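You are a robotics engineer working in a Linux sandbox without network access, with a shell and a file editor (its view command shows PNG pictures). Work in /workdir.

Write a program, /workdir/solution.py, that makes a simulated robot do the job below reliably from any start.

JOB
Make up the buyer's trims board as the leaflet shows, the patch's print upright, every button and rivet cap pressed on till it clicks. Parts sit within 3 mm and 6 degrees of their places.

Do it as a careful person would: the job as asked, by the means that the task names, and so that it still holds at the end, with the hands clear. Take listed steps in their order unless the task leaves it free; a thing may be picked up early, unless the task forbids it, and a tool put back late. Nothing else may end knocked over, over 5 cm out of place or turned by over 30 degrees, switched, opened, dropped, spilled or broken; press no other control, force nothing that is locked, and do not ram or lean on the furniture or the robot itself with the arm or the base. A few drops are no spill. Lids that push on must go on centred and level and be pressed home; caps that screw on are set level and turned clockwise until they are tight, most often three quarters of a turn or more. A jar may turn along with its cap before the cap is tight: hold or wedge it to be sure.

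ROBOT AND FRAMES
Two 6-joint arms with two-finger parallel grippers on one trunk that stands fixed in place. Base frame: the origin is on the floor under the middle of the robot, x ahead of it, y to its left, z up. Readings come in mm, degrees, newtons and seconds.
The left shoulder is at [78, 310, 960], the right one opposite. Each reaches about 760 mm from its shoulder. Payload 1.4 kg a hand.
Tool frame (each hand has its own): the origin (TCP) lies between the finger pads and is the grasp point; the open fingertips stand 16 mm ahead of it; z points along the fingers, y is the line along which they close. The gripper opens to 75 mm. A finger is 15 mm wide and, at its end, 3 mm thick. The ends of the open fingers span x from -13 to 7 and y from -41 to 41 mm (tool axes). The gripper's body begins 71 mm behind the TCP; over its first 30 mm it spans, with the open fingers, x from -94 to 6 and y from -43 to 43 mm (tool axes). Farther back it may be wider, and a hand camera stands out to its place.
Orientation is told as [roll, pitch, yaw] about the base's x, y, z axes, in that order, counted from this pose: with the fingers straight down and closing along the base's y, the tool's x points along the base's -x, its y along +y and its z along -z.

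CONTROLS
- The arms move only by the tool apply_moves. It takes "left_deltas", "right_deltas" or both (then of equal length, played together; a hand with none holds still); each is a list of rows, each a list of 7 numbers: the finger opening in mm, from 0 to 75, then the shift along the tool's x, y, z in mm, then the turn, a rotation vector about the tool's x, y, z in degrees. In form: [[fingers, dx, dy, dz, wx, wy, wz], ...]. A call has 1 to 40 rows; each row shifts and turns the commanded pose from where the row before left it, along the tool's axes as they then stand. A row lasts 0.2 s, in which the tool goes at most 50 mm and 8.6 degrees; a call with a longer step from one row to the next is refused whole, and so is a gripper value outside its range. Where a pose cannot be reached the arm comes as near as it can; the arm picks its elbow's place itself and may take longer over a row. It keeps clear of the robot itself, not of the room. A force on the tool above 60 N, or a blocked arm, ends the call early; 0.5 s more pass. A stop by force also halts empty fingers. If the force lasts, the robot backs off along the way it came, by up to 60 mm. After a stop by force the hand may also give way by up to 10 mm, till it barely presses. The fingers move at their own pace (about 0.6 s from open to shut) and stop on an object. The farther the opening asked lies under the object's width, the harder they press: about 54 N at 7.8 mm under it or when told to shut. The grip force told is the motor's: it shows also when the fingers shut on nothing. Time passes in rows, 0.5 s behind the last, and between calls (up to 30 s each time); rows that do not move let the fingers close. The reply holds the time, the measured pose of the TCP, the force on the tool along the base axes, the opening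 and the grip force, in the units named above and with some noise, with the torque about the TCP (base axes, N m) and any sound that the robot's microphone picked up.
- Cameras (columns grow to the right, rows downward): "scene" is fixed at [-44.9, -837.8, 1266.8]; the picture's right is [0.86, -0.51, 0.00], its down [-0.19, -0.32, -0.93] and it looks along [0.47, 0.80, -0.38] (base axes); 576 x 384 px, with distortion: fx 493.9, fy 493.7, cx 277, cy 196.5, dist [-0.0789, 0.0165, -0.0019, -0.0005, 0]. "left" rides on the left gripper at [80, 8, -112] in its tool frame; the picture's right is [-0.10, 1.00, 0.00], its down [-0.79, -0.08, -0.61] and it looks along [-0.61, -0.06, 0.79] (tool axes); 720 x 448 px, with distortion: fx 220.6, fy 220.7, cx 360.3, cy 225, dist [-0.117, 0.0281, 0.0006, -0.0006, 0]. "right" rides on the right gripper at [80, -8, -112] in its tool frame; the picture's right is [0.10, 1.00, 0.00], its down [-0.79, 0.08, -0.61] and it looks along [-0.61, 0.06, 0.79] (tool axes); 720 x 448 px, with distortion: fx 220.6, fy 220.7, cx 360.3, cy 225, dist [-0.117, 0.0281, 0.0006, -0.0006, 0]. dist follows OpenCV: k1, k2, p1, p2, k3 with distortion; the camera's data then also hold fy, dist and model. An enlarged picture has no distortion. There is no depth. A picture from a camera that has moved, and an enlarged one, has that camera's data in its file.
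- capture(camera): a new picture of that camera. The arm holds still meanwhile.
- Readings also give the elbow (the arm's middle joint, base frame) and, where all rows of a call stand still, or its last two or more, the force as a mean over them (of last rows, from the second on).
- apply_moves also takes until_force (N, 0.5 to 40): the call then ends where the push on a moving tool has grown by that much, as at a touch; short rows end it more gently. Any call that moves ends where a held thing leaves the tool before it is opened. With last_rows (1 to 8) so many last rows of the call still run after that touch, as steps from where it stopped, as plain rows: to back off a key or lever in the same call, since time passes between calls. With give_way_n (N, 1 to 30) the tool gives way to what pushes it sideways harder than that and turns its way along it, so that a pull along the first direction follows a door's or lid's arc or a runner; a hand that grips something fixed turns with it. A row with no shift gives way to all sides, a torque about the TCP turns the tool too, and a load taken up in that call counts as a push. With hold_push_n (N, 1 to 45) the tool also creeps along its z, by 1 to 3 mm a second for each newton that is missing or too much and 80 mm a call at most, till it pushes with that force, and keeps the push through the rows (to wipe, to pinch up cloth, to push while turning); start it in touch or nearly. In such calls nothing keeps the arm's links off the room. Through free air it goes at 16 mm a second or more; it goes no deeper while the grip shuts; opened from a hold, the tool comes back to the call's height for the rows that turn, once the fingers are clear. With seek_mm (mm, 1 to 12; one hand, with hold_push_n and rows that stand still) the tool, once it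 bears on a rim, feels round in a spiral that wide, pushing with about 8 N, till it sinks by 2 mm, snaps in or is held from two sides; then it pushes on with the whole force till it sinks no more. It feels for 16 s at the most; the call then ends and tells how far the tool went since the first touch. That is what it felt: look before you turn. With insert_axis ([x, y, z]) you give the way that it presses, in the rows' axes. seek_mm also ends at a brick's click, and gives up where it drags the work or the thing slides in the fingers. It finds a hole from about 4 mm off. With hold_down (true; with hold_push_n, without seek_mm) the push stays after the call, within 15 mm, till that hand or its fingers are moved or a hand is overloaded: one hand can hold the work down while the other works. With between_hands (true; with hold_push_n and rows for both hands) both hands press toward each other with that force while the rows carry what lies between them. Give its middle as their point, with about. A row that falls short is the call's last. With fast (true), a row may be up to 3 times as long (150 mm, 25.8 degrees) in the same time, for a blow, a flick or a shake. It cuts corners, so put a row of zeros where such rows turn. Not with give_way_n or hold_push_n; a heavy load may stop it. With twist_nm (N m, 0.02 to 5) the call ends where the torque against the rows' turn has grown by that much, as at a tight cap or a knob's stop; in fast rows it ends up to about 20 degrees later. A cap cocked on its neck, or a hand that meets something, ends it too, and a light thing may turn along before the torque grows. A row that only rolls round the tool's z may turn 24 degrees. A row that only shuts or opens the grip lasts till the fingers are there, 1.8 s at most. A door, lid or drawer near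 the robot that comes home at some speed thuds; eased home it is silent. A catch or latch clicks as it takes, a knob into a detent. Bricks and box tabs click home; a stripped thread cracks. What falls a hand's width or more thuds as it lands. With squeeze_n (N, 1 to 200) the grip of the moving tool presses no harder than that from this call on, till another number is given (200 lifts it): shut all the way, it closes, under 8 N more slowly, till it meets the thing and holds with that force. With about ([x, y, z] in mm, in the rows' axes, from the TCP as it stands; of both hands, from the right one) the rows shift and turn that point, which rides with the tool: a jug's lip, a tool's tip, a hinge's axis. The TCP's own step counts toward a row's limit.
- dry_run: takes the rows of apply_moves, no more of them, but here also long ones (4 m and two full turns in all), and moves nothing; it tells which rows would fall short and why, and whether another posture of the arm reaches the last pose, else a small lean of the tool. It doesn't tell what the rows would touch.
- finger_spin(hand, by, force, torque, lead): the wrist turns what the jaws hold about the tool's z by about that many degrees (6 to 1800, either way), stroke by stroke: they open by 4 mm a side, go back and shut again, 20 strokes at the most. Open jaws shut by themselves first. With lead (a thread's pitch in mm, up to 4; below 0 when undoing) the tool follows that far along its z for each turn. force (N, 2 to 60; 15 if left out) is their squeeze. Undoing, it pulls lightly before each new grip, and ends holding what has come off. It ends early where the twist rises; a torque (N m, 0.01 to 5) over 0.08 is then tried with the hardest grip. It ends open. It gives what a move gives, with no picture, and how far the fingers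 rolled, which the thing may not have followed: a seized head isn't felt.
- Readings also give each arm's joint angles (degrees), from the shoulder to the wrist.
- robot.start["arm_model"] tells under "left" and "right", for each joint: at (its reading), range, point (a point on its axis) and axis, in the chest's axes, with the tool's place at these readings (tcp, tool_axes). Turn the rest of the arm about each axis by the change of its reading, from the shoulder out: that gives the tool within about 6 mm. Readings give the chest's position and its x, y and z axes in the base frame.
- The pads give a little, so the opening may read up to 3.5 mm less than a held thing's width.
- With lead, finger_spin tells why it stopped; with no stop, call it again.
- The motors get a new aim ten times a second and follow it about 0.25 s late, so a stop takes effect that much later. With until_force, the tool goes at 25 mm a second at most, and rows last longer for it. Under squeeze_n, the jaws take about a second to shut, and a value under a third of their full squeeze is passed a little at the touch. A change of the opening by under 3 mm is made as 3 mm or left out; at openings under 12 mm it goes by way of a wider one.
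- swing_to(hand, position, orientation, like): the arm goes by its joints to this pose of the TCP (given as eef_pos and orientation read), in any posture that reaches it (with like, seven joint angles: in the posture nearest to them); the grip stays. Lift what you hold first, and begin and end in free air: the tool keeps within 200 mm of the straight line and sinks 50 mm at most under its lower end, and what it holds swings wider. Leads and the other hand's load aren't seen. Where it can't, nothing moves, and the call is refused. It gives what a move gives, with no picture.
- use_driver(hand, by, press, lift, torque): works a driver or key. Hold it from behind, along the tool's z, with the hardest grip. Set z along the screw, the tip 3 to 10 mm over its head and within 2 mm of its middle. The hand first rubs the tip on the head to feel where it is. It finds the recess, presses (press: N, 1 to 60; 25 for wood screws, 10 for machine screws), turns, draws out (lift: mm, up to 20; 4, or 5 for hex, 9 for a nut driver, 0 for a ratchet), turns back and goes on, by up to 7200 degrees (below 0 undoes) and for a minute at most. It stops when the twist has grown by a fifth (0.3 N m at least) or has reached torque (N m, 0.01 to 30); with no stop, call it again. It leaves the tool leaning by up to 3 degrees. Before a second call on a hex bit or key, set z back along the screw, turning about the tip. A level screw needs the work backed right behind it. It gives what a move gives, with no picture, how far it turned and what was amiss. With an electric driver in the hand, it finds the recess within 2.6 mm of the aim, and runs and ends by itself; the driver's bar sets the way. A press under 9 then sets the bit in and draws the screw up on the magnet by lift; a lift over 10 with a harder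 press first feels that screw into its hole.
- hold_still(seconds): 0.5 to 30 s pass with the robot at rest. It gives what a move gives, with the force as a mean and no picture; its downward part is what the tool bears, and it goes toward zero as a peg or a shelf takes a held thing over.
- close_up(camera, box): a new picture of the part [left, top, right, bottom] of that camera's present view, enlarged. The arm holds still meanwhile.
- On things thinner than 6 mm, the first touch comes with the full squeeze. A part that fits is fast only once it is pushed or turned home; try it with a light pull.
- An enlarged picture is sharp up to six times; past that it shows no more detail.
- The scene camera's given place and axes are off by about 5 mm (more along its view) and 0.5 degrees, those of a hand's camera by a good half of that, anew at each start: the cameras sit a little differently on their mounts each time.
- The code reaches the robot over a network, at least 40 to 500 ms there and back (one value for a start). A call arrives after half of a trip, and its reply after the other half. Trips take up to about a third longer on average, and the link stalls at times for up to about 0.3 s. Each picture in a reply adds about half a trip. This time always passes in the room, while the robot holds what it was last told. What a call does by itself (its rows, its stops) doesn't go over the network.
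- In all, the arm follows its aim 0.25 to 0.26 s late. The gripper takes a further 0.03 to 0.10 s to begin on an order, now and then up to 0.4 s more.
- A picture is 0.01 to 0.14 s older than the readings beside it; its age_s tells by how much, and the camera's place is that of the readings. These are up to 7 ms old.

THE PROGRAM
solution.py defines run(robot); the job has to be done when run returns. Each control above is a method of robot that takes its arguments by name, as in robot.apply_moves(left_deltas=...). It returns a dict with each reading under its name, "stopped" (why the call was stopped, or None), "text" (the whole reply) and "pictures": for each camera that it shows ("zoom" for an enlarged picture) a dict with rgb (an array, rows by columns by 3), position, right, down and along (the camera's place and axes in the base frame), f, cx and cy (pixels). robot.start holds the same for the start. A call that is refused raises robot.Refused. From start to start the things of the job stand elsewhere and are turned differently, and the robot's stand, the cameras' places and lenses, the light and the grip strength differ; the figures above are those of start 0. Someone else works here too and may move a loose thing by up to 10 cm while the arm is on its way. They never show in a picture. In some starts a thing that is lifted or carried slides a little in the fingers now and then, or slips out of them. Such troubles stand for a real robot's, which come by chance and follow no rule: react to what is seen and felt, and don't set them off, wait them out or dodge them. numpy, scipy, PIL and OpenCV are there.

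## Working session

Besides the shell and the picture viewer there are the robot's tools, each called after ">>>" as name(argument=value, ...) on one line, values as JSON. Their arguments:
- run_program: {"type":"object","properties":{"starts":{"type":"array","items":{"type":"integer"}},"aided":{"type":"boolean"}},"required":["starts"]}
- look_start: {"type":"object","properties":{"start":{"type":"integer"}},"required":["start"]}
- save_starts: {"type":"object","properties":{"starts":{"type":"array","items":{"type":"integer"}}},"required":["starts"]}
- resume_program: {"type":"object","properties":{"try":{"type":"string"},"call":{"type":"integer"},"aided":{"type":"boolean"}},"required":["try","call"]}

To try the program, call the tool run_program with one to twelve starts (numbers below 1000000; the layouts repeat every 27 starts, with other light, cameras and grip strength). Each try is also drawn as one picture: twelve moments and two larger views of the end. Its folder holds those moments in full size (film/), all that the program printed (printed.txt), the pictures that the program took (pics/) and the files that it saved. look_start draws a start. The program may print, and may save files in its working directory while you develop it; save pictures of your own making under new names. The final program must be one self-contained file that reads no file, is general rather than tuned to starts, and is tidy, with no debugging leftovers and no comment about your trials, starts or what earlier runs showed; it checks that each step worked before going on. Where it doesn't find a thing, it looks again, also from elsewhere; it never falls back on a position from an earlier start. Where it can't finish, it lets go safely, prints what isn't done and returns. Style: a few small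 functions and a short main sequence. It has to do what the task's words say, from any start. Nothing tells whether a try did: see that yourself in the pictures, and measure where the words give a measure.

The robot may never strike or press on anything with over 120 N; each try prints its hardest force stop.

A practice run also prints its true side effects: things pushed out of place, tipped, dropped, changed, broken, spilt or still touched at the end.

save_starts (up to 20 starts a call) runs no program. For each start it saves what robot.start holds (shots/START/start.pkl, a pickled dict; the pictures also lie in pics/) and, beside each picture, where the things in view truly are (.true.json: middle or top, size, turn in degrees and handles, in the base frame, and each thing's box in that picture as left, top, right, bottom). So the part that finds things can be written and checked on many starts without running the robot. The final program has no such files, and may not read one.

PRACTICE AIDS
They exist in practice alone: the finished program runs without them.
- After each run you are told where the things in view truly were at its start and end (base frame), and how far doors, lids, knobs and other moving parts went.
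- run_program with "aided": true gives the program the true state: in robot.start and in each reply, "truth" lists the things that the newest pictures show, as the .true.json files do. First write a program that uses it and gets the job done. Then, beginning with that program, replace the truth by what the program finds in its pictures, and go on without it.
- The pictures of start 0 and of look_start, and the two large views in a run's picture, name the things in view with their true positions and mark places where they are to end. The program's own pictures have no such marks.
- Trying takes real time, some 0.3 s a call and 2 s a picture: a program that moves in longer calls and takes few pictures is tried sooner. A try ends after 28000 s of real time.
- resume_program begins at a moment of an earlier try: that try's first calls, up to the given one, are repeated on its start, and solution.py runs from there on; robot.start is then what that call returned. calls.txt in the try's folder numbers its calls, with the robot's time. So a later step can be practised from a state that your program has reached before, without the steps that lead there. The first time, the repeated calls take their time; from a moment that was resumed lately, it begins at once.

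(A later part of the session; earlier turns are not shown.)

```bash
cd /workdir && cat src/f_*.py
```

```text
# ---------------------------------------------------------------- the bench

TILTS = np.arange(0, 41, 5)
OUT_OF_REACH = 1000.0
DETOUR = 35.0
CARD_HEIGHT = 11.5
CELL = 5.0
TABLE, STANDS = "table", (BOARD, REST, TRAY)


class Part:
    """A thing to mount. It lies at `slot` in the frame of `stand` and belongs at `seat` on the board."""

    def __init__(self, shape, stand, slot, seat, peg, colour=None):
        self.shape, self.stand, self.slot, self.seat, self.peg = shape, stand, pose(slot), pose(seat), peg
        self.tone = shape.tone if colour is None else tone(colour)
        self.clicks = seat[2] > 0
        self.loose = self.seated = self.done = False


def leaflet():
    """The parts in the order in which they go on."""
    samples = [(POCKET, (62, -36), (22, -24)), (PATCH, (62, 53), (55, 55)), (ZIP, (-19, 0), (-40, 6)), (FLY, (-83, 0), (-94, 6))]
    buttons = zip((GOLD, SILVER, BLACK, RED), (25, -75, 75, -25), (60, 24, -12, -48))
    caps = zip([(-75, -5), (-25, -5), (25, -5), (75, -5), (-25, 50), (25, 50)],
               [(-40, 73), (-40, -61), (26.5, 55), (83.5, 55), (3, -6), (41, -6)])
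    spools = [(-75, -6, (170, 115, 30)), (75, -54, (35, 60, 100))]
    return ([Part(shape, REST, (*slot, 17), (*seat, 0), 9.6) for shape, slot, seat in samples]
            + [Part(shape, TRAY, (x, -60, 17.5), (-94, y, 4), 5.6) for shape, x, y in buttons]
            + [Part(CAP, TRAY, (*slot, 17.4), (*seat, 4), 5.6) for slot, seat in caps]
            + [Part(SPOOL, TRAY, (x, 50, 10.5), (92, y, 0), 27, colour) for x, y, colour in spools])


def gap_to(stand, frame, points):
    return (abs(carry(inverse(frame), points)[..., :2]) - stand.outline.max(0)).max(-1)


class Bench:
    """The arms, the parts, and where the board and the two trays were last seen."""

    def __init__(self, robot):
        self.arms = [Arm(robot, "left"), Arm(robot, "right")]
        self.parts, self.places, self.busy = leaflet(), {TABLE: pose()}, None
        self.slid = {BOARD: np.zeros(3), REST: np.zeros(3)}
        self.tried, self.choice = {}, None

    def place_of(self, part):
        return self.places[part.stand] @ part.slot

    def stand_under(self, frame):
        return next((stand for stand in STANDS if gap_to(stand, self.places[stand], frame[:3, 3]) < 0), TABLE)

    def engage(self, arm):
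        """Makes this the working arm and draws the other one back."""
        if self.busy not in (None, arm):
            outward = np.sign(self.busy.base[1])
            self.busy.travel(pose(self.busy.base + (190, outward * 160, 40), axes=hand_axes(outward * 40, 10)))
        self.busy = arm
        return arm

    def overlook(self, place, choice=0):
        """Brings a camera high over the place, at one of several viewpoints, and returns its arm."""
        arms = sorted(self.arms, key=lambda arm: (not arm.load, length((place - arm.base)[:2])))
        arm = self.engage(arms[0])
        ahead, aside, height = [(210, 0, 50), (280, 90, 20), (260, -90, 0)][choice]
        viewpoint = arm.base + (ahead, np.clip(place[1] + aside - arm.base[1], -300, 300), height)
        x, y = (place - viewpoint)[:2]
        if arm.opening < OPEN and not arm.load:
            arm.grip(OPEN)
        arm.travel(pose(viewpoint, axes=hand_axes(np.degrees(np.arctan2(y, max(x, 0) + 150)), 12)))
        return arm

    def seek(self, shape, guess, reach, twist):
        """Looks for the thing from one viewpoint after the other."""
        for choice in range(3):
            arm = self.overlook(guess[:3, 3], choice)
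            try:
                return locate(arm, shape, guess, reach, twist)
            except Trouble:
                continue
        raise Trouble(f"the {shape.name} is not to be seen")

    def see(self, stand, reach=8):
        """The stand's pose in a new picture from the working arm, which is levelled by it."""
        covers = [surroundings(part.shape, part.slot, 1) for part in self.parts if part.stand is stand]
        try:
            frame = locate(self.busy, stand, self.places[stand], reach, 8 + reach / 5, covers)
            self.places[stand] = self.busy.level(frame)
        except Trouble:
            if reach > 100:
                raise
            return self.see(stand, 130 if reach > 8 else 35)
        return self.places[stand]

    def survey(self):
        """Finds the board, then the sample rest to its left and the rivet tray to its right."""
        ahead = pose(np.mean([arm.base for arm in self.arms], axis=0) + (400, 10, -210))
        self.places[BOARD] = self.seek(BOARD, ahead, 320, 90)
        beside = pose(self.see(BOARD)[:3, 3] - UP * CARD_HEIGHT, -90)
        for stand, side in ((REST, 1), (TRAY, -1)):
            frame = self.seek(stand, shifted(beside, (0, side * 290, 0)), 220, 89)
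            self.places[stand] = self.orient(stand, pose((*frame[:2, 3], beside[2, 3]), yaw_of(frame)))
            self.see(stand)
        say('survey', [(self.places[s][:3, 3].round(), round(yaw_of(self.places[s]))) for s in self.places])
        self.sort_colours()

    def orient(self, stand, frame):
        """Of the four ways round that a nearly square tray may lie, the one that has the parts' colours in their slots."""
        def merit(result):
            return result[1] + np.mean([colour_match(view, part.shape, result[0] @ part.slot)
                                        for part in self.parts if part.stand is stand])

        view = glance(self.busy, stand, frame, 40)
        starts = [start for yaw in range(0, 360, 90) for start in search(view, stand, frame @ pose(yaw=yaw), 40, 0)]
        fits = [best_fit(view, stand, start, 12, (30, 30, 25, 4, 4, 20)) for start in starts or [frame]]
        say('orient', np.array([(f[1], merit(f) - f[1]) for f in fits]).ravel())
        return max(fits, key=merit)[0]

    def sort_colours(self):
        """Tells by their colours which button and which spool waits where on the tray."""
        tray = self.places[TRAY]
        view = glance(self.busy, TRAY, tray, 10)
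        towards = unit(carry(inverse(tray), view.camera[:3, 3]) * (1, 1, 0))
        for shapes, patch in (((GOLD, SILVER, BLACK, RED), at_height(circle(5.5, 12), 10)),
                              ((SPOOL,), [towards * 12 + UP * z for z in range(8, 24)])):
            group = [part for part in self.parts if part.shape in shapes]
            seen = [(part.slot, tone(view.colours(view.project(carry(tray @ part.slot, patch))[None]).mean((0, 1))))
                    for part in group]
            say('tones', np.array([t for _, t in seen]).ravel())
            best = min(itertools.permutations(seen), key=lambda order: sum(
                length((shade - part.tone) / (1, 0.15, 0.15)) ** 2 for part, (_, shade) in zip(group, order)))
            for part, (slot, _) in zip(group, best):
                if part.slot is not slot: say('SWAPPED', part.shape.name)
                part.slot = slot

    def bare_table(self, stand):
        """Points on the table round the stand, at which of them nothing is seen to stand, and their gaps to the stand."""
        arm = self.overlook(self.places[stand][:3, 3])
        frame = self.see(stand, 35)
        steps = np.arange(-400, 401, CELL)
        points = at_height(np.stack(np.meshgrid(steps, steps), -1), -CARD_HEIGHT * (stand is BOARD)) + frame[:3, 3]
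        gap = gap_to(stand, frame, points)
        bare = np.zeros(gap.shape, bool)
        for opening in (0, OPEN):
            view = glance(arm, stand, frame, 300)
            pixels = view.project(points)
            tones, shown = cv2.medianBlur(tone(view.colours(pixels)), 3), view.shows(pixels)
            table = np.median(tones[shown & (gap > 20) & (gap < 90)], axis=0)
            bare |= shown & (likeness(tones, table, (0.6, 0.03, 0.035)) > 0.5)
            if arm.load:
                break
            arm.grip(opening, 20)
        _dump('bare', rgb=view.colours(pixels).astype(np.uint8), bare=bare, gap=gap)
        return points, bare, gap

    def efforts(self, shape, frame, lying=False):
        """For each arm and each way to grip the thing at this pose, how awkward that is.

        Fingers that cannot reach below a flat thing hold it well only when they stand nearly upright.
        """
        shallow = shape.limp or lying and not shape.round
        leaning = (abs(TILTS - 6) / 5) ** 2 * (3 if lying else 1) if shallow else (abs(TILTS - 8) / 12) ** 3
        slant = np.add.outer(np.abs(shape.grip_yaws) / 10 * shape.round, leaning).ravel()
        rows = []
        for arm in self.arms:
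            tools = facing(arm, shape, levelled(frame)) @ grips(shape)
            room = np.minimum(arm.leeway(tools) - 8, arm.leeway(shifted(tools, UP * LIFT)))
            rows.append(np.where(room > 0, slant + (25 / (room.clip(0) + 2)) ** 2, OUT_OF_REACH))
        return np.array(rows)

    def ends(self, part, places):
        return (self.efforts(part.shape, places[part.stand] @ part.slot, part.loose),
                self.efforts(part.shape, places[BOARD] @ part.seat))

    def work_left(self, places):
        """How awkward the parts that are still to be mounted are, with the stands at these places."""
        pairs = [self.ends(part, places) for part in self.parts if not part.done]
        return sum(min((start + end).min(), start.min() + end.min() + DETOUR) for start, end in pairs)

    def easiest(self, shape, efforts):
        """The arm and the grip of least effort. Grips that this step has tried already count as harder."""
        if efforts.min() >= OUT_OF_REACH:
            raise Trouble("neither arm reaches there")
        tries = self.tried.setdefault(shape, np.zeros((2, len(shape.grip_yaws))))
        self.choice = arm, way = np.unravel_index((efforts + 3 * tries.repeat(len(TILTS), 1) ** 2).argmin(), efforts.shape)
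        tries[arm, way // len(TILTS)] += 1
        say('  grip', self.arms[arm].side, 'yaw', shape.grip_yaws[way // len(TILTS)], 'tilt', TILTS[way % len(TILTS)], round(efforts[arm, way], 1))
        return self.engage(self.arms[arm]), grips(shape)[way]

    def handle(self, stand):
        """What the stand is slid by: the board's middle pin, or the block on which the pocket lay."""
        return ({BOARD: CAPPED_PIN, REST: BLOCK} if self.parts[0].done else {BOARD: PIN}).get(stand)

    def slide_efforts(self, stand, way):
        return sum(self.efforts(self.handle(stand), shifted(self.places[stand], part * way)) for part in (0, 1))

    def best_way(self, stand, cost):
        """The shift of least cost by which an arm can slide the stand over bare table."""
        points, bare, gap = self.bare_table(stand)
        obstacles = cv2.morphologyEx(np.uint8(~bare & (gap > 22)), cv2.MORPH_OPEN, np.ones((7, 7)))
        room = cv2.erode(cv2.distanceTransform(1 - obstacles, cv2.DIST_L2, 3) * CELL, np.uint8(gap < 0))
        middle = np.array(gap.shape) // 2
        best, least = np.zeros(3), cost(np.zeros(3))
        for cell in np.argwhere(room[::4, ::4] > CELL) * 4:
            way = points[tuple(cell)] - points[tuple(middle)]
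            space = room[tuple(np.int32(np.linspace(middle, cell, 20)).T)].min()
            if space > CELL and length(way) < 230 and self.slide_efforts(stand, way).min() < OUT_OF_REACH:
                total = cost(way) + 300 / min(space, 25)
                if total < least:
                    best, least = way, total
        return best

    def draw_near(self, stand):
        """Slides the stand to where the arms reach its parts, if that is worth it."""
        def work(way):
            return self.work_left({**self.places, stand: shifted(self.places[stand], way)}) + length(way) / 3

        worth = work(np.zeros(3)) - DETOUR
        if self.handle(stand) and worth > 0 and min(map(work, at_height([*circle(60, 8), *circle(140, 8)], 0))) < worth:
            say('===== work', stand.name, round(worth + DETOUR))
            self.slide(stand, self.best_way(stand, work))

    def put_back(self, stand):
        if length(self.slid[stand]) > 25:
            say('===== put back', stand.name, self.slid[stand])
            self.slide(stand, self.best_way(stand, lambda way: 2 * length(way + self.slid[stand])))

    def slide(self, stand, way):
        """Slides the stand by its handle, as far as it follows."""
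        say('  way', way)
        if not way.any():
            return
        handle = self.handle(stand)
        arm, grip = self.easiest(handle, self.slide_efforts(stand, way))
        arm.travel(shifted(levelled(self.places[stand]) @ grip, UP * LIFT))
        start = close_on(arm, handle, self.see(stand, 35), grip, lambda _: self.see(stand))[:3, 3]
        earlier = self.slid[stand]
        for step in line(arm.aim, shifted(arm.aim, way + 40 * unit(way)), 15):
            pad = carry(arm.tool, PAD)
            arm.follow(line(arm.aim, arm.bearing(step, -UP * 5), 5))
            self.places[stand] = shifted(self.places[stand], carry(arm.tool, PAD) - pad)
            slip = carry(arm.tool, PAD) - carry(self.see(stand, 35), handle.grip_point)
            moved = (self.places[stand][:3, 3] - start) * (1, 1, 0)
            self.slid[stand] = earlier + moved
            say('  slide', slip, moved, round(yaw_of(self.places[stand])), arm.force)
            if length(slip) > 10 or moved @ unit(way) > length(way) - 3:
                break
        say('  slid', moved, slip, round(yaw_of(self.places[stand])), arm.force)
        arm.follow(line(arm.aim, arm.read, 5))
        arm.grip(handle.width + 14)
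        arm.rise(LIFT)
        self.see(stand, 35)

    def free_spot(self, shape, start, end):
        """A pose on bare table that suits a grip from start and another one on to end."""
        points, bare, _ = self.bare_table(BOARD)
        room = cv2.distanceTransform(np.uint8(bare), cv2.DIST_L2, 3) * CELL
        places = [place for place in points[::5, ::5][room[::5, ::5] > shape.width / 2 + 15]
                  if min(length((place - arm.base)[:2]) for arm in self.arms) < 480]
        best, least = None, OUT_OF_REACH
        for place, yaw in itertools.product(places, range(0, 1 if shape.round else 360, 20)):
            spot = pose(place, yaw)
            cells = (carry(spot, shape.cloud if shape.round else shape.points) - points[0, 0])[:, 1::-1] / CELL
            space = room[tuple(np.int32(cells.round()).clip(0, len(room) - 1).T)].min()
            if space > 12:
                effort = ((start + 3 * self.efforts(shape, spot)).min() + (3 * self.efforts(shape, spot, True) + end).min()
                          + 200 / min(space, 50) + length(place - self.places[BOARD][:3, 3]) / 50)
                if effort < least:
                    best, least = spot, effort
        if best is None:
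            raise Trouble(f"there is no room to set the {shape.name} down")
        say('spot', best[:3, 3], round(yaw_of(best)), least, len(places))
        return best

    def fetch(self, part, efforts):
        """Picks the part up with the easiest grip."""
        shape, frame = part.shape, self.place_of(part)
        arm, grip = self.easiest(shape, efforts)
        arm.travel(shifted(facing(arm, shape, frame) @ grip, UP * LIFT))
        arm.grip(OPEN)
        if shape.round and part.stand is not TABLE:
            frame = self.see(part.stand, 35) @ part.slot
        else:
            frame = locate(arm, shape, frame, 40, 25, others=self.look_alikes(part), play=18)
        if part.loose or shape.limp:
            grip = shifted(grip, UP * max(overhang(grip) - 0.3, 0))
        take(arm, shape, frame, grip, 6 if part.loose else 0.01)

    def release(self, part):
        """Opens the fingers and notes that the part lies about where they held it."""
        part.stand, part.slot, part.loose = TABLE, levelled(self.busy.tool @ self.busy.held), True
        let_go(self.busy)

    def lay_down(self, part, spot):
        """Sets the load down on the table."""
        arm = self.busy
        tool = facing(arm, part.shape, spot) @ inverse(arm.held)
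        arm.travel(shifted(tool, UP * (LIFT + 10)))
        touch_down(arm, tool)
        self.release(part)

    def put_aside(self, part):
        """Sets the load down wherever the grip on it allows."""
        start, end = self.ends(part, self.places)
        start[:] = OUT_OF_REACH
        start[self.choice] = 0
        self.lay_down(part, self.free_spot(part.shape, start, end.clip(0, 100)))

    def set_on(self, part):
        """Sets the load on its seat and checks that it stays there."""
        arm = self.busy
        seat = facing(arm, part.shape, levelled(self.places[BOARD]) @ part.seat)
        tool = seat @ inverse(arm.held)
        arm.check_reach(tool)
        arm.travel(shifted(tool, UP * LIFT))
        arm.clicked = False
        lower_onto(arm, self.see(BOARD, 35) @ part.seat, lambda: self.see(BOARD) @ part.seat, part.peg)
        if part.clicks:
            push_home(arm, (4, 9, 15))
        self.release(part)
        self.check_seat(part)

    def check_seat(self, part):
        """Notes whether the part is home, by its click or by sight, and else whether it is on its pegs."""
        arm, shape = self.busy, part.shape
        part.stand, part.slot, part.seated, part.done = BOARD, part.seat, False, part.clicks and arm.clicked
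        if not part.done:
            board = self.see(BOARD)
            part.slot = inverse(board) @ locate(arm, shape, board @ part.seat, 4, play=6)
            miss = carry(inverse(part.seat) @ part.slot, shape.holes) - shape.holes
            say('  seat', miss[sorted({0, len(miss) - 1})].ravel(), arm.clicked or '')
            part.seated = length(miss[:, :2]).max() < (3.5 if shape.round else 2.5)
            part.done = arm.clicked if part.clicks else part.seated and miss[:, 2].max() < (4 if shape.round else 2)

    def press(self, part):
        """Presses a part that sits on its pegs home with the shut fingertips, at or beside its highest hole."""
        shape = part.shape
        heights = carry(inverse(part.seat) @ part.slot, shape.holes)[:, 2]
        hole = shape.holes[heights.argmax()]
        top = pose(carry(part.seat, hole + 15 * unit(shape.holes.mean(0) - hole) + UP * shape.height))
        arm, grip = self.easiest(CAP, self.efforts(CAP, self.places[BOARD] @ top))
        tool = facing(arm, CAP, self.places[BOARD] @ top) @ grip
        height = heights.max() + (4 if shape.round else 7)

        def above(board):
            return pose((board @ top)[:3, 3] + UP * height - tool[:3, :3] @ TIP, axes=tool[:3, :3])

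        arm.travel(shifted(tool, UP * LIFT))
        arm.grip(0, 20)
        arm.clicked = False
        wanted = home_in(arm, above(self.see(BOARD, 35)), lambda: above(self.see(BOARD)), (1.2, 1.2, 3))
        arm.come_down(shifted(wanted, -UP * (height + 2)), height + 14)
        push_home(arm, (5, 10, 16, 24, 33, 42, 50) if part.clicks else (4,))
        arm.rise(45)
        self.check_seat(part)

    def move(self, part):
        """Picks the part up for its seat or, if no one grip serves for that, carries it to a free spot on the way."""
        for stand in self.slid:
            self.draw_near(stand)
        start, end = self.ends(part, self.places)
        if (start + end).min() <= start.min() + end.min() + DETOUR:
            return self.fetch(part, start + end)
        spot = self.free_spot(part.shape, start, end)
        self.fetch(part, start + self.efforts(part.shape, spot) * 3)
        self.lay_down(part, spot)

    def look_alikes(self, part):
        return [surroundings(other.shape, self.place_of(other), 3) for other in self.parts
                if other is not part and other.shape.round and part.shape.round]

    def hunt(self, part):
        """Looks for a part that may have strayed: where it was last, then all over the bench."""
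        last = self.place_of(part)
        regions = [(last[:3, 3], 130)] + [(self.places[stand][:3, 3], 280) for stand in STANDS]
        for choice, (middle, reach) in itertools.product(range(3), regions):
            arm = self.overlook(middle, choice)
            distances = {stand: length((self.places[stand][:3, 3] - middle)[:2]) for stand in STANDS}
            for stand in sorted(STANDS, key=distances.get)[1::-1]:
                with contextlib.suppress(Trouble):
                    self.see(stand, 35)
            height = self.places[stand][2, 3] - CARD_HEIGHT * (stand is BOARD) + (8 if part.loose else part.slot[2, 3])
            with contextlib.suppress(Trouble):
                frame = locate(arm, part.shape, pose((*middle[:2], height)), reach, 180,
                               others=self.look_alikes(part), play=0.01 if part.shape.round else 12)
                say('  hunted', (frame - self.place_of(part))[:3, 3], round(yaw_of(frame)), round(slope_of(frame)))
                if part.loose or length((frame - self.place_of(part))[:2, 3]) > 12:
                    part.stand, part.loose = self.stand_under(frame), True
                    part.slot = inverse(self.places[part.stand]) @ frame
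                return
        raise Lost(f"the {part.shape.name} is nowhere to be seen")

    def lift_clear(self):
        """Raises the working hand over the things, open unless it holds a part."""
        arm = self.busy
        if not arm.load and arm.opening < arm.width - 1:
            arm.grip(min(arm.width + 12, OPEN))
        height = self.places[BOARD][2, 3] + LIFT + 20 - arm.aim[2, 3]
        if height > 5:
            arm.rise(height)

    def take_stock(self, part, failures):
        """After a step that failed, finds out anew where the board and the part are."""
        arm = self.busy
        if arm.load and arm.width < 3:
            self.release(part)
        self.overlook(self.places[BOARD][:3, 3], (failures - 1) % 3)
        self.see(BOARD, 35)
        if arm.load and failures > 1:
            self.put_aside(part)
            self.lift_clear()
        if not arm.load and not part.seated:
            self.hunt(part)

    def mount(self, part):
        """Works on the part, step by step, till it is home."""
        say('=====', part.shape.name, part.seat[:2, 3])
        self.tried, failures = {}, 0
        for _ in range(24):
            try:
                self.lift_clear()
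                if part.done:
                    return
                if failures:
                    self.take_stock(part, failures)
                (self.set_on if self.busy.load else self.press if part.seated else self.move)(part)
                failures = 0
            except Trouble as trouble:
                say('TROUBLE', trouble)
                failures += 1
        raise Lost(f"the {part.shape.name} cannot be got home")

    def clear_up(self):
        """Sets any load down, slides the stands back and draws the arms clear."""
        def unload():
            if self.busy.load:
                self.put_aside(next(part for part in self.parts if not part.done))

        self.tried = {}
        for step in [unload, lambda: self.put_back(REST), lambda: self.put_back(BOARD), lambda: self.engage(None)]:
            for _ in range(3):
                with contextlib.suppress(Trouble):
                    self.lift_clear()
                    step()
                    break


@functools.cache
def grips(shape):
    return np.array([grip_on(shape, yaw, tilt) for yaw in shape.grip_yaws for tilt in TILTS])


def make_up(bench):
    for arm in bench.arms:
        bench.engage(arm).calibrate()
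    bench.survey()
    try:
        for part in bench.parts:
            bench.mount(part)
    finally:
        bench.clear_up()


def run(robot):
    bench = Bench(robot)
    try:
        make_up(bench)
    except (Trouble, Lost) as reason:
        print("Stopped:", reason)
    left = [part.shape.name for part in bench.parts if not part.done]
    print("Not done: " + ", ".join(left) if left else "The board is made up.")
```

```bash
cd /workdir && cat dbg.py sm.py; python3 sm.py 038_start3 | head -120
```

```text
import pickle as _pk, time as _tm, collections as _co
np.set_printoptions(precision=2, suppress=True, linewidth=250)
_log = open("log.txt", "w")
_n = [0, 0]
def say(*a): print(f"[{_n[0]}/{_n[1]}]", *a, file=_log, flush=True)
def _dump(tag, **k): _pk.dump(k, open(f"{tag}{_n[0]:04d}.pkl", "wb"))
_fit = best_fit
def best_fit(view, shape, frame, reach, *a, **k):
    T, q = _fit(view, shape, frame, reach, *a, **k)
    _n[0] += 1
    _dump("fit", views=[dict(png=cv2.imencode('.jpg', v.raw, [1, 97, cv2.IMWRITE_JPEG_SAMPLING_FACTOR, cv2.IMWRITE_JPEG_SAMPLING_FACTOR_444])[1], f=v.focal, c=v.middle, camera=v.camera, free=cv2.imencode('.png', np.uint8(v.free))[1]) for v in [view]],
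          name=shape.name, T0=frame, T=T, q=q, reach=reach, a=a)
    return T, q
_vi = View.__init__
def _init(self, picture, camera):
    _vi(self, picture, camera); self.raw = picture["rgb"]
View.__init__ = _init
_KNOWN = ("time_s", "_eef_pos", "_orientation", "_contact_force", "_mean force", "_ft_torque", "_grip_width", "_grip_force", "_joint angles", "_elbow", "joints allow", "chest", "stops so far")
_T = _co.Counter()
class _Robot:
    def __init__(self, r): self.r, self.start, self.Refused = r, r.start, r.Refused
    def __getattr__(self, name):
        def call(**k):
            t = _tm.time(); _n[1] += 1
            if _n[1] > 1700: raise RuntimeError('too many calls')
            reply = getattr(self.r, name)(**k); _T[name] += _tm.time() - t; _T['n_' + name] += 1
            odd = [x for x in reply.get("text", "").split("\n") if x.strip() and not any(k in x.split(":")[0] for k in _KNOWN)]
            if odd and (name == "apply_moves" or "heard" in reply["text"] or reply.get("stopped")): say("TEXT", name, " | ".join(odd)[:300])
            return reply
        return call
_run = run
def run(robot):
    t = _tm.time()
    try: _run(_Robot(robot))
    except Exception:
        import traceback; tb = traceback.format_exc(); say(tb); print("CRASH", tb[-250:])
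    finally: say("TIME", round(_tm.time() - t), {k: round(v) for k, v in _T.items()})
_mount = Bench.mount
def _m(self, part):
    try: _mount(self, part)
    except Lost as e:
        say('GIVEN UP', e); print('GIVEN UP', e)
        if self.busy.load: self.put_aside(part)
        if not part.shape.round: raise
Bench.mount = _m
_ti = Trouble.__init__
def _t(self, *a):
    _ti(self, *a)
    if 'expected' not in str(a): say('  (trouble)', str(a[0])[:60])
Trouble.__init__ = _t
_lag = open("lag.txt", "w")
def _dump_lag(side, lag): print(_n[0], int(side == "left"), *lag.round(2), file=_lag, flush=True)
import sys,re,glob
f=sorted(glob.glob('/workdir/runs/*'+sys.argv[1]))[-1]+'/log.txt'
pat=sys.argv[2] if len(sys.argv)>2 else None
out=[];ms=[]
for l in open(f):
    l=re.sub(r' +',' ',l.rstrip()).replace('[ ','[').replace(' ]',']')
    if re.match(r'\[\d+/\d+\] miss',l): ms.append(l.split()[-1]);continue
    if re.match(r'\[\d+/\d+\] slide \[',l): continue
    if ms: out.append('   miss '+' '.join(ms));ms=[]
    out.append(l[:170])
txt='\n'.join(out)
secs=re.split(r'\n(?=\[\d+/\d+\] =====)',txt)
print('\n'.join(s for s in secs if not pat or re.search(pat,s)))
[0/4] calib [-0.26 -1.57 2.47] [0.]
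[0/8] calib [-0.27 -1.55 2.46] [0.01]
[0/12] calib [-0.26 -1.54 2.45] [0.01]
[0/16] calib [-0.23 -1.57 2.42] [0.01]
[0/22] calib [1.01 -0.23 4.28] [0.01]
[0/26] calib [1.01 -0.24 4.29] [0.01]
[0/30] calib [1.05 -0.21 4.17] [0.]
[0/34] calib [1.03 -0.24 4.27] [0.01]
[8/46] orient [0.94 0.91 0.64 0.27 0.94 0.25 0.64 0.22]
[13/56] orient [0.74 0.35]
[14/57] survey [(array([0., 0., 0.]), 0), (array([591., -62., 745.]), -93), (array([560., 243., 728.]), -86), (array([797., -461., 755.]), -89)]
[14/58] tones [6.08 0.01 0.01 5.86 0.01 0.01 5.32 0.01 0. 6.08 0.01 0.]
[14/58] SWAPPED silver button
[14/58] SWAPPED red button
[14/58] tones [5.04 0.01 0.02 5.71 0.01 0.01]
[14/58] SWAPPED spool
[14/58] SWAPPED spool
[14/58] ===== pocket [22. -24.]
[14/58] ===== work trims board 16212
[16/65] way [-140. 40. 0.]
[16/65] grip right yaw 120 tilt 30 13.1
   miss 3.42 0.57 2.21 0.23
[21/79] gripped [0.82 0.27 -0.35] 2.7
[33/103] slid [-144.95 46.42 -0.] [-0.85 -0.8 -0.33] -92 [4.9 0.3 5.4]
[34/107] grip left yaw 90 tilt 10 2.4
   miss 3.24 0.18 1.16 1.4 0.42
[40/127] pinch 54.8 54.9
[40/127] gripped [-1.31 0.96 -0.04] 54.9
[42/132] held q0.91 [0.09 1.29 0.31] [-2.8 -0.2 0.] 54.9
   miss 1.6 1.72 0.61
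[47/141] held q0.93 [-0.1 -0.03 0.14] [-0.4 0.4 -0.2] 54.9
[47/141] lowered [-0.18 0.57 6.42 -0.18 0.43 6.2] 6.1
[49/146] seat [-0.51 -0.07 0.08 -0.51 -0.38 0.08]
[49/147] ===== patch [55. 55.]
[49/147] ===== work sample rest 13009
[50/155] way [-40. 20. 0.]
[50/155] grip left yaw 0 tilt 10 0.6
   miss 0.79 1.85 1.02
[54/167] gripped [1.02 0.83 0.16] 39.9
[59/177] slid [-41.5 18.79 -0.] [1.89 1.53 0.86] -88 [5.6 -2.5 5.5]
[60/181] grip left yaw 0 tilt 35 42.0
   miss 1.26 0.8 0.95
[64/194] gripped [0.75 -0.07 -0.05] 48.9
[66/200] held q0.86 [0.11 -0.05 -0.03] [0.1 -0.4 -0.2] 48.9
   miss 1.16 1.08
[70/207] held q0.78 [-0.06 0.05 -0.13] [0.3 0.3 0.2] 48.9
[70/207] lowered [0.24 0.47 4.25 0.24 0.52 4.24] 3.6
[72/212] seat [0.05 -0.65 -0.4 0.05 -0.66 -0.25]
[72/213] ===== zip [-40. 6.]
[72/213] grip left yaw 90 tilt 15 0.7
   miss 1.04 0.56 1.18 0.65
[77/229] gripped [-1.3 1.31 -0.82] 27.6
[79/235] held q0.95 [0.13 -0.08 -1.37] [0. -0.7 -0.2] 27.6
   miss 1.87 0.98
[83/242] held q0.85 [-0.1 0.5 1.88] [-1.4 0.3 0.1] 27.6
[83/242] lowered [-0. 0.39 3.52 -0.18 0.42 6.56] 4.1
[85/247] seat [-0.75 -0.14 -1.11 -0.76 -0.14 -1.53]
[85/248] ===== fly [-94. 6.]
[85/248] grip left yaw 90 tilt 10 0.4
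   miss 0.41 0.74
[88/260] gripped [-0.24 0.99 -0.71] 39.3
[90/266] held q0.97 [0.11 0.45 -0.21] [0.4 0.1 0.] 39.3
   miss 3.13 2.95 1.84 1.77 0.62
[97/279] held q0.97 [-0.09 -0.13 0.13] [-0. -0.2 -0.] 39.3
[97/279] lowered [0.08 0.4 4.19 -0.28 0.4 3.81] 3.5
[99/284] seat [0.04 0.42 -0.63 -0.33 0.42 -0.44]
[99/285] ===== gold button [-94. 60.]
[99/285] (trouble) neither arm reaches there
[99/285] TROUBLE neither arm reaches there
[230/412] GIVEN UP the gold button is nowhere to be seen
[230/412] ===== silver button [-94. 24.]
[230/412] (trouble) neither arm reaches there
[230/412] TROUBLE neither arm reaches there
[259/436] hunted [-181.03 231.32 -153.29] 0 0
[259/436] grip right yaw 0 tilt 25 7.1
   miss 1.62 0.68 0.69
[263/450] gripped [0.07 0.55 -0.32] 17.4
[265/455] held q0.92 [0.24 -0.11 -0.21] 17.4
   miss 3.94 1.35 1.14
[270/464] held q0.91 [0.22 0.06 -0.15] 17.4
[270/464] lowered [-1.65 0.7 3.51] 0
[270/465] push 4 [-3.4 -3.4 6.] [474.7 76.4 766.4]
[270/466] push 9 [-0.6 -1.5 10.1] [474.1 75.9 765.3]
[270/467] TEXT apply_moves heard: snap
[270/467] push 15 [1.1 -0.4 16.7] [473.3 74.9 763.5]
[270/472] ===== black button [-94. -12.]
[270/472] (trouble) neither arm reaches there
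[270/472] TROUBLE neither arm reaches there
[429/611] GIVEN UP the black button is nowhere to be seen
[429/611] ===== red button [-94. -48.]
[429/611] grip right yaw 0 tilt 40 40.3
[432/616] TROUBLE the rivet board is not where it was expected
[525/725] GIVEN UP the red button is nowhere to be seen
[525/725] ===== rivet cap [-40. 73.]
[525/725] (trouble) neither arm reaches there
[525/725] TROUBLE neither arm reaches there
[541/743] hunted [-135.8 97.44 -242.33] 0 0
[541/743] grip right yaw 0 tilt 25 7.4
   miss 0.97 0.9
[544/755] gripped [0.02 -0.01 -0.53] 10.8
[546/761] held q0.97 [0.25 -0.01 -0.23] 10.8
   miss 4.37 1.77 0.81
[551/770] held q1.00 [-0.09 -0.01 0.03] 10.8
[551/770] lowered [-1.18 0.63 2.2] 0
[551/771] TEXT apply_moves heard: snap
[551/771] push 4 [-4.7 -2.5 5.1] [518.9 19. 761.1]
[551/776] ===== rivet cap [-40. -61.]
[551/776] (trouble) neither arm reaches there
[551/776] TROUBLE neither arm reaches there
[615/849] hunted [-277.79 -16.46 -0.] 0 0
[615/849] grip right yaw 0 tilt 20 2.9
[615/853] TROUBLE the rivet cap is not where it was expected
[630/866] hunted [-91.73 55.77 -1.28] 0 0
[630/866] grip right yaw 0 tilt 20 3.0
[633/873] TROUBLE the rivet cap is not where it was expected
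[647/886] hunted [33.47 43.66 -0.94] 0 0
[647/886] grip right yaw 0 tilt 20 2.8
[652/895] TROUBLE the rivet cap is not where it was expected
[666/908] hunted [-42.27 -117.6 34.2] 0 0
[666/908] grip right yaw 0 tilt 25 6.9
```

```bash
cd /workdir && cat w.py; python3 w.py 038_start3 9 10 11 12 13 14; ls runs/038_start3 | grep -v fit | head -20; cat t10.py
```

```text
from v import *
r=sys.argv[1] if sys.argv[1]!='.' else None;vs=[]
for grp in sys.argv[2:]:
    v=None
    for n in grp.split(','):
        d=loadfit(int(n),r);v=v or d['views'][0];draw(v,d['shape'],d['T0'],(255,255,0));draw(v,d['shape'],d['T']);print(n,d['name'],round(d['q'],2),d['T0'][:3,3].round(),round(yaw_of(d['T0'])),d['T'][:3,3].round(),round(yaw_of(d['T'])),round(slope_of(d['T']),1))
    v.im[cv2.dilate(v.free,np.ones((2,2)))>v.free]=(255,0,0);vs.append(v)
show(vs,min(len(vs),2),1)
9 sample rest 0.85 [559. 243. 727.] -86 [559. 243. 727.] -86 0.2
10 rivet board 0.65 [ 495. -352.  733.] -2 [ 472. -354.  753.] -3 2.3
11 rivet board 0.34 [ 563. -136.  733.] -94 [ 572. -127.  735.] -94 6.0
12 rivet board 0.72 [ 791. -440.  733.] -98 [ 787. -434.  725.] -89 6.1
13 rivet board 0.74 [ 787. -434.  733.] -89 [ 786. -434.  725.] -89 6.1
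14 rivet board 0.83 [ 786. -434.  725.] -89 [ 786. -434.  725.] -89 6.2
bare0016.pkl
bare0050.pkl
calls.txt
film
film.png
lag.txt
log.txt
pics
printed.txt
solution.py
from v import *
def meta(r):
    out=[]
    for f in sorted(glob.glob(rundir(r)+'/fit*.pkl')):
        d=pickle.load(open(f,'rb'));out.append((int(f[-8:-4]),d['name'],d['T0'],d['T'],d['q'],d['a'],d['views'][0]['camera']))
    return out
if __name__=='__main__':
  for r in sys.argv[1:]:
    m=meta(r);print(r)
    for i in range(1,len(m)):
        if m[i-1][1]=='rivet board' and SH[m[i][1]].round:
            j=i
            while j+1<len(m) and m[j+1][1]==m[i][1] and m[j+1][5][0][0]==10: j+=1
            print('  ',m[i][0],m[i][1][:6],(m[i][3]-m[i][2])[:3,3].round(1),round(m[i][4],2),'| end-tray',(m[j][3]-m[i][2])[:3,3].round(1),round(m[j][4],2))
```

View /tmp/a.png

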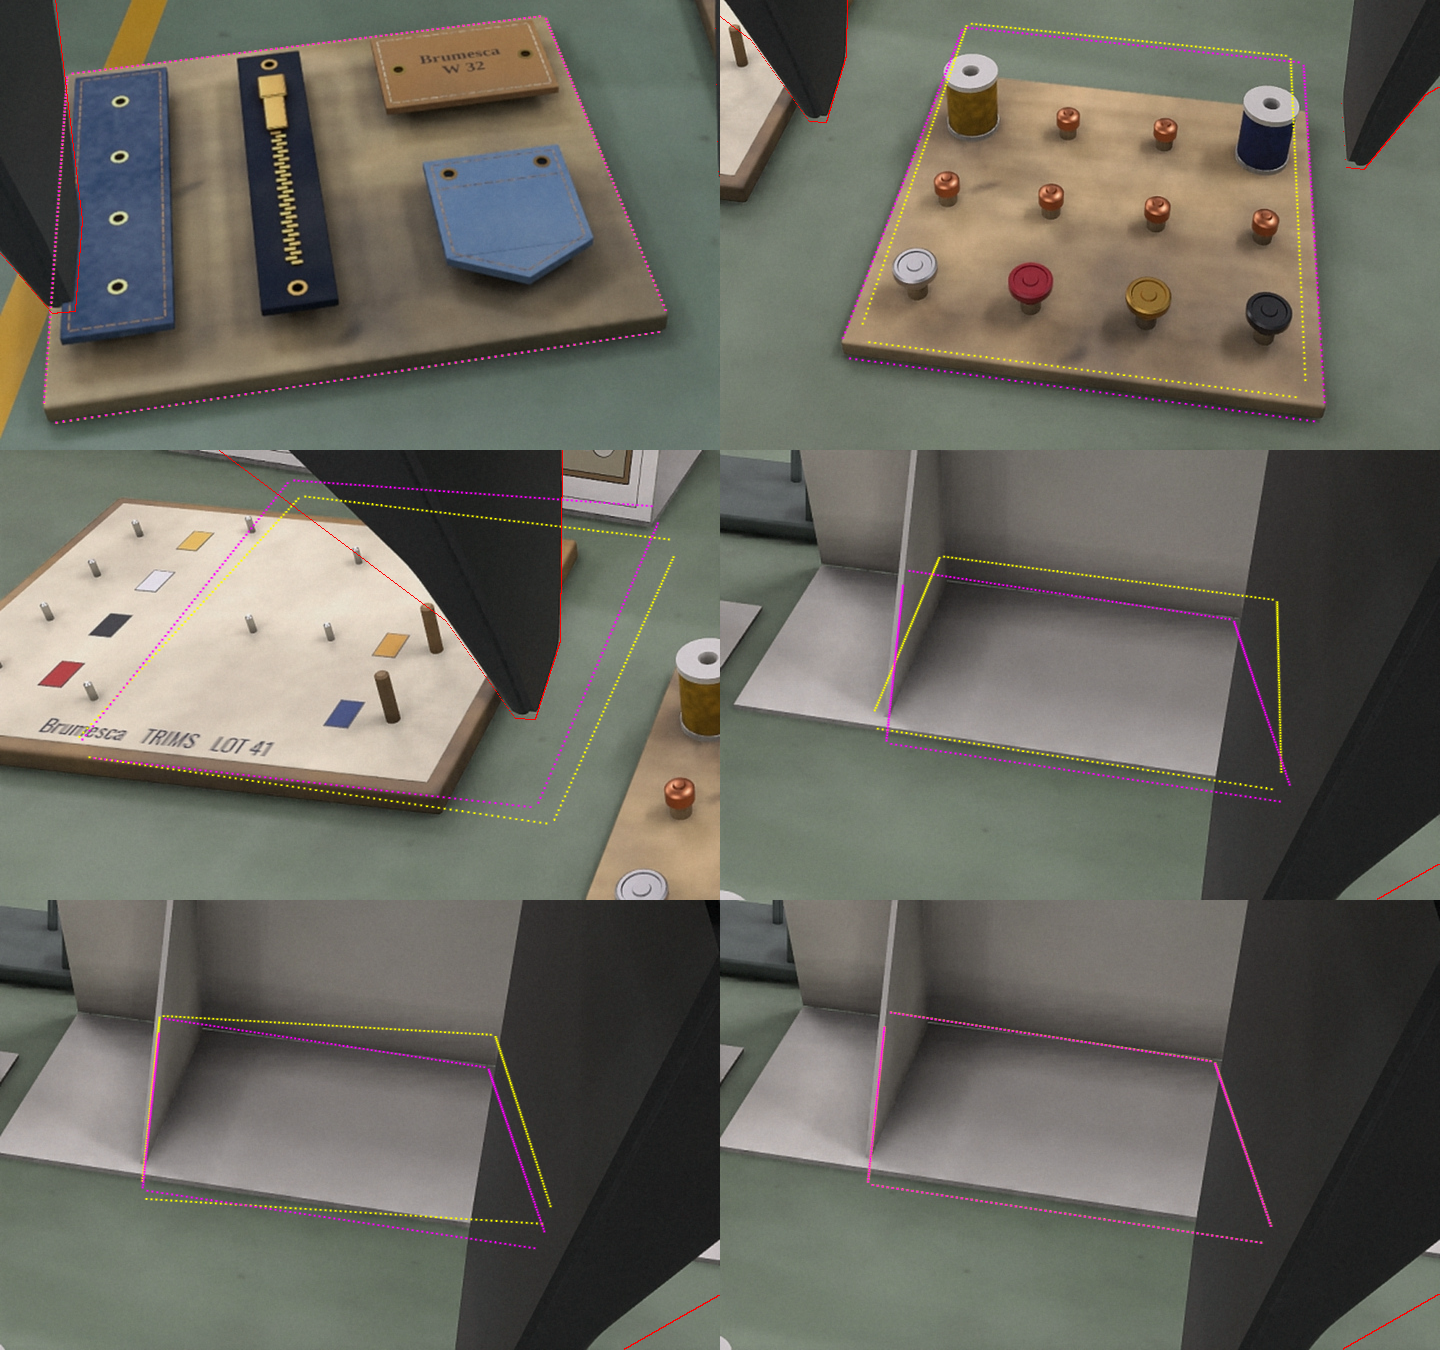

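```bash
cd /workdir && grep -h orient runs/038*/log.txt; for r in runs/038*; do echo $r $(grep -c TROUBLE $r/log.txt) $(tail -1 $r/log.txt | cut -c1-30); done; grep TROUBLE runs/038*/log.txt | grep -v start3/ | cut -c10-150
```

```text
[8/46] orient [0.93 0.89 0.76 0.27 0.93 0.23 0.76 0.18]
[14/54] orient [0.91 0.93 0.7  0.42 0.91 0.44 0.7  0.45]
[12/50] orient [0.82 0.89 0.73 0.28 0.82 0.21 0.73 0.15]
[19/59] orient [0.66 0.45 0.91 0.48 0.66 0.44 0.91 0.89]
[8/46] orient [0.9  0.88 0.59 0.36 0.9  0.23 0.59 0.26]
[14/54] orient [0.73 0.38 0.91 0.42 0.73 0.38 0.91 0.85]
[9/47] orient [0.74 0.93 0.7  0.25 0.74 0.24 0.7  0.23]
[15/55] orient [0.87 0.85 0.63 0.36 0.87 0.4  0.63 0.42]
[8/46] orient [0.83 0.9  0.55 0.27 0.83 0.23 0.55 0.18]
[15/55] orient [0.68 0.43 0.94 0.34 0.68 0.31 0.94 0.74]
[10/47] orient [0.91 0.86 0.15 0.23 0.91 0.23 0.15 0.24]
[16/55] orient [0.88 0.91 0.71 0.43 0.88 0.46 0.71 0.48]
[8/46] orient [0.96 0.86 0.67 0.28 0.96 0.23 0.67 0.17]
[14/54] orient [0.72 0.31 0.92 0.35 0.72 0.31 0.92 0.89]
[8/46] orient [0.97 0.88 0.39 0.26 0.97 0.21 0.39 0.18]
[15/55] orient [0.66 0.45 0.91 0.88 0.66 0.42 0.91 0.44]
[8/46] orient [0.94 0.91 0.64 0.27 0.94 0.25 0.64 0.22]
[13/56] orient [0.74 0.35]
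    reply = self.robot.swing_to(hand=self.side, position=aim[:3, 3].tolist(), orientation=angles.tolist())
    reply = self.robot.swing_to(hand=self.side, position=aim[:3, 3].tolist(), orientation=angles.tolist())
[8/46] orient [0.86 0.9  0.64 0.24 0.86 0.22 0.64 0.16]
[15/55] orient [0.68 0.4  0.87 0.93 0.68 0.35 0.87 0.41]
[12/50] orient [0.85 0.79 0.79 0.29 0.85 0.25 0.79 0.14]
[20/60] orient [0.62 0.43 0.9  0.93 0.62 0.4  0.9  0.48]
[8/46] orient [0.92 0.9  0.67 0.28 0.92 0.22 0.67 0.16]
[15/55] orient [0.66 0.44 0.89 0.5  0.66 0.47 0.89 0.94]
runs/038_start0 0 [290/888] TIME 1873 {'swing_to
runs/038_start10 2 [354/1137] TIME 2900 {'swing_t
runs/038_start13 0 [298/990] TIME 2432 {'swing_to
runs/038_start14 1 [333/1046] TIME 2288 {'swing_t
runs/038_start16 1 [310/904] TIME 2147 {'swing_to
runs/038_start20 5 [330/1013] TIME 2105 {'swing_t
runs/038_start23 0 [338/1105] TIME 2731 {'swing_t
runs/038_start24 3 [327/1128] TIME 2780 {'swing_t
runs/038_start3 33 [1311/1702] TIME 1861 {'swing_
runs/038_start4 0 [239/712] TIME 1597 {'swing_to
runs/038_start6 0 [283/830] TIME 1863 {'swing_to
runs/038_start7 0 [309/961] TIME 1966 {'swing_to
start10/log.txt:[58/154] TROUBLE the pocket does not sit well in the fingers
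start10/log.txt:[61/162] TROUBLE the pocket does not sit well in the fingers
start14/log.txt:[277/910] TROUBLE the spool is not where it was expected
start16/log.txt:[257/761] TROUBLE the spool is not where it was expected
start20/log.txt:[67/229] TROUBLE the right hand does not come to rest where it should
start20/log.txt:[86/271] TROUBLE the right hand does not come to rest where it should
start20/log.txt:[104/306] TROUBLE the right hand does not come to rest where it should
start20/log.txt:[123/350] TROUBLE the zip does not sit well in the fingers
start20/log.txt:[313/971] TROUBLE the spool is not where it was expected
start24/log.txt:[267/977] TROUBLE the spool is not where it was expected
start24/log.txt:[275/995] TROUBLE the spool is not where it was expected
start24/log.txt:[284/1018] TROUBLE the spool is not where it was expected
```

```bash
cd /workdir && python3 sm.py 038_start0 'rivet cap \[-40'; grep -h "TEXT" runs/038_start2[34]/log.txt | grep -v snap | cut -c1-250
```

```text
[161/501] ===== rivet cap [-40. 73.]
[161/501] grip right yaw 0 tilt 20 4.7
   miss 0.64 0.49
[164/514] gripped [-1.48 -0.56 -0.21] 10.9
[166/519] held q1.00 [-0.31 -0.1 0.37] 10.9
   miss 5.76 1.13
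[170/526] held q1.00 [-0.16 0. 0.12] 10.9
[170/526] lowered [-0.79 0.75 0.93] 0.1
[170/527] push 4 [-0.2 -0.6 5.1] [431.6 88.8 778.2]
[170/528] push 9 [-1.9 -2.2 10.3] [431. 88.4 776.8]
[170/529] TEXT apply_moves heard: snap
[170/529] push 15 [-1.1 -2. 16.1] [430.5 87.6 775.]
[170/530] TEXT apply_moves heard: pop
[170/534] ===== rivet cap [-40. -61.]
[170/534] grip right yaw 0 tilt 10 0.5
   miss 0.73 0.51
[173/545] gripped [0.52 -0.18 -0.02] 10.9
[175/550] held q1.00 [0.2 -0.12 0.12] 10.9
   miss 4.24 0.78
[179/557] held q1.00 [-0.07 0.02 0.11] 10.9
[179/557] lowered [-0.32 0.04 0.94] 0
[179/558] push 4 [1.2 1.6 8.1] [298. 101.5 778.9]
[179/559] push 9 [1.4 0.7 11.5] [297.6 101.7 778.1]
[179/560] TEXT apply_moves heard: snap
[179/560] push 15 [-1.7 -1. 15.2] [297.6 101. 776.3]
[179/561] TEXT apply_moves heard: pop
[179/562] TEXT apply_moves heard: snap
[171/544] TEXT apply_moves stopped in row 15 (right hand): the arm was blocked (hand on something outside); the commanded pose is now the measured one
```

```bash
cd /workdir; for r in runs/03[578]*; do echo $r $(grep -o "heard: .*" $r/log.txt | sed 's/heard: //' | tr '\n' ' '); done; cat runs/03[578]*/log.txt | grep TEXT | grep -v "heard: snap$" | cut -d' ' -f2- | sed 's/[0-9.]\+/N/g' | sort | uniq -c | sort -rn | cut -c1-250
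```

```text
runs/035_start1
runs/035_start10 snap snap
runs/035_start11
runs/035_start13
runs/035_start15 snap snap snap snap snap snap snap snap snap snap
runs/035_start16
runs/035_start17 snap snap snap snap snap snap snap snap snap snap pop
runs/035_start2 snap snap snap snap snap snap snap snap snap snap
runs/035_start20
runs/035_start5
runs/035_start6 snap snap snap snap snap snap snap snap snap
runs/035_start8 snap snap snap snap snap snap snap snap snap snap
runs/037_start1 snap snap snap snap snap snap snap snap snap snap
runs/037_start11 thud snap snap snap snap snap snap snap snap snap snap
runs/037_start13 snap snap snap snap snap snap
runs/037_start14
runs/037_start16 snap snap snap snap snap snap snap
runs/037_start20
runs/037_start21 snap snap snap snap snap snap snap snap snap snap
runs/037_start22 snap snap snap snap snap snap snap snap snap snap
runs/037_start24
runs/037_start25 snap snap snap snap snap snap snap snap snap snap
runs/037_start26 snap snap snap snap snap snap snap snap snap snap
runs/037_start5 snap snap snap snap snap snap snap snap snap snap
runs/038_start0 snap snap snap snap snap pop snap pop snap snap snap snap snap
runs/038_start10 snap snap snap snap snap snap snap snap snap snap
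runs/038_start13 snap snap snap snap snap snap snap snap snap snap
runs/038_start14 snap snap snap snap snap snap snap snap snap snap
runs/038_start16 snap snap snap snap snap snap snap snap snap snap
runs/038_start20 snap snap snap snap snap snap snap snap snap snap
runs/038_start23 snap snap snap snap snap snap snap snap snap | stopped in row 4 (left hand): the force on the tool passed its limit at 60 N (the readings are from after the stop); the commanded pose is now the measured one snap
runs/038_start24 snap snap snap snap snap snap | stopped in row 12 (left hand): the arm was blocked (hand on something outside); the commanded pose is now the measured one snap snap | stopped in row 11 (left hand): the force on the tool passed its limit at 60 N (the readings are from after the stop); the commanded pose is now the measured one snap snap
runs/038_start3 snap snap
runs/038_start4 snap snap snap snap snap snap snap snap snap snap
runs/038_start6 snap snap snap snap snap snap snap snap snap snap
runs/038_start7 snap snap snap snap snap snap snap snap snap snap
     26 TEXT apply_moves left hand out of reach, approached as far as the arm can: row N (row N: the arm would meet the robot's body; short by N mm and N degrees)
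      9 TEXT apply_moves right hand out of reach, approached as far as the arm can: row N (row N: the arm would meet the robot's body; short by N mm and N degrees)
      8 TEXT apply_moves stopped in row N (left hand): the held thing left the tool; the commanded pose is now the measured one
      5 TEXT apply_moves left hand out of reach, approached as far as the arm can: row N (row N: joint N at its end (N is at the shoulder); short by N mm and N degrees)
      3 TEXT apply_moves stopped in row N (right hand): the held thing left the tool; the commanded pose is now the measured one
      3 TEXT apply_moves stopped in row N (right hand): the arm was blocked (hand on something outside); the commanded pose is now the measured one
      3 TEXT apply_moves stopped in row N (left hand): the force on the tool passed its limit at N N (the readings are from after the stop); the commanded pose is now the measured one
      3 TEXT apply_moves stopped in row N (left hand): the arm was blocked (hand on something outside); the commanded pose is now the measured one
      3 TEXT apply_moves heard: pop
      2 TEXT apply_moves heard: snap | stopped in row N (left hand): the force on the tool passed its limit at N N (the readings are from after the stop); the commanded pose is now the measured one
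      1 TEXT swing_to heard: thud
      1 TEXT apply_moves stopped in row N (right hand): the force on the tool passed its limit at N N (the readings are from after the stop); the commanded pose is now the measured one
      1 TEXT apply_moves right hand out of reach, approached as far as the arm can: row N (row N: joint N at its end (N is at the shoulder); short by N mm and N degrees)
      1 TEXT apply_moves heard: snap | stopped in row N (left hand): the arm was blocked (hand on something outside); the commanded pose is now the measured one
```

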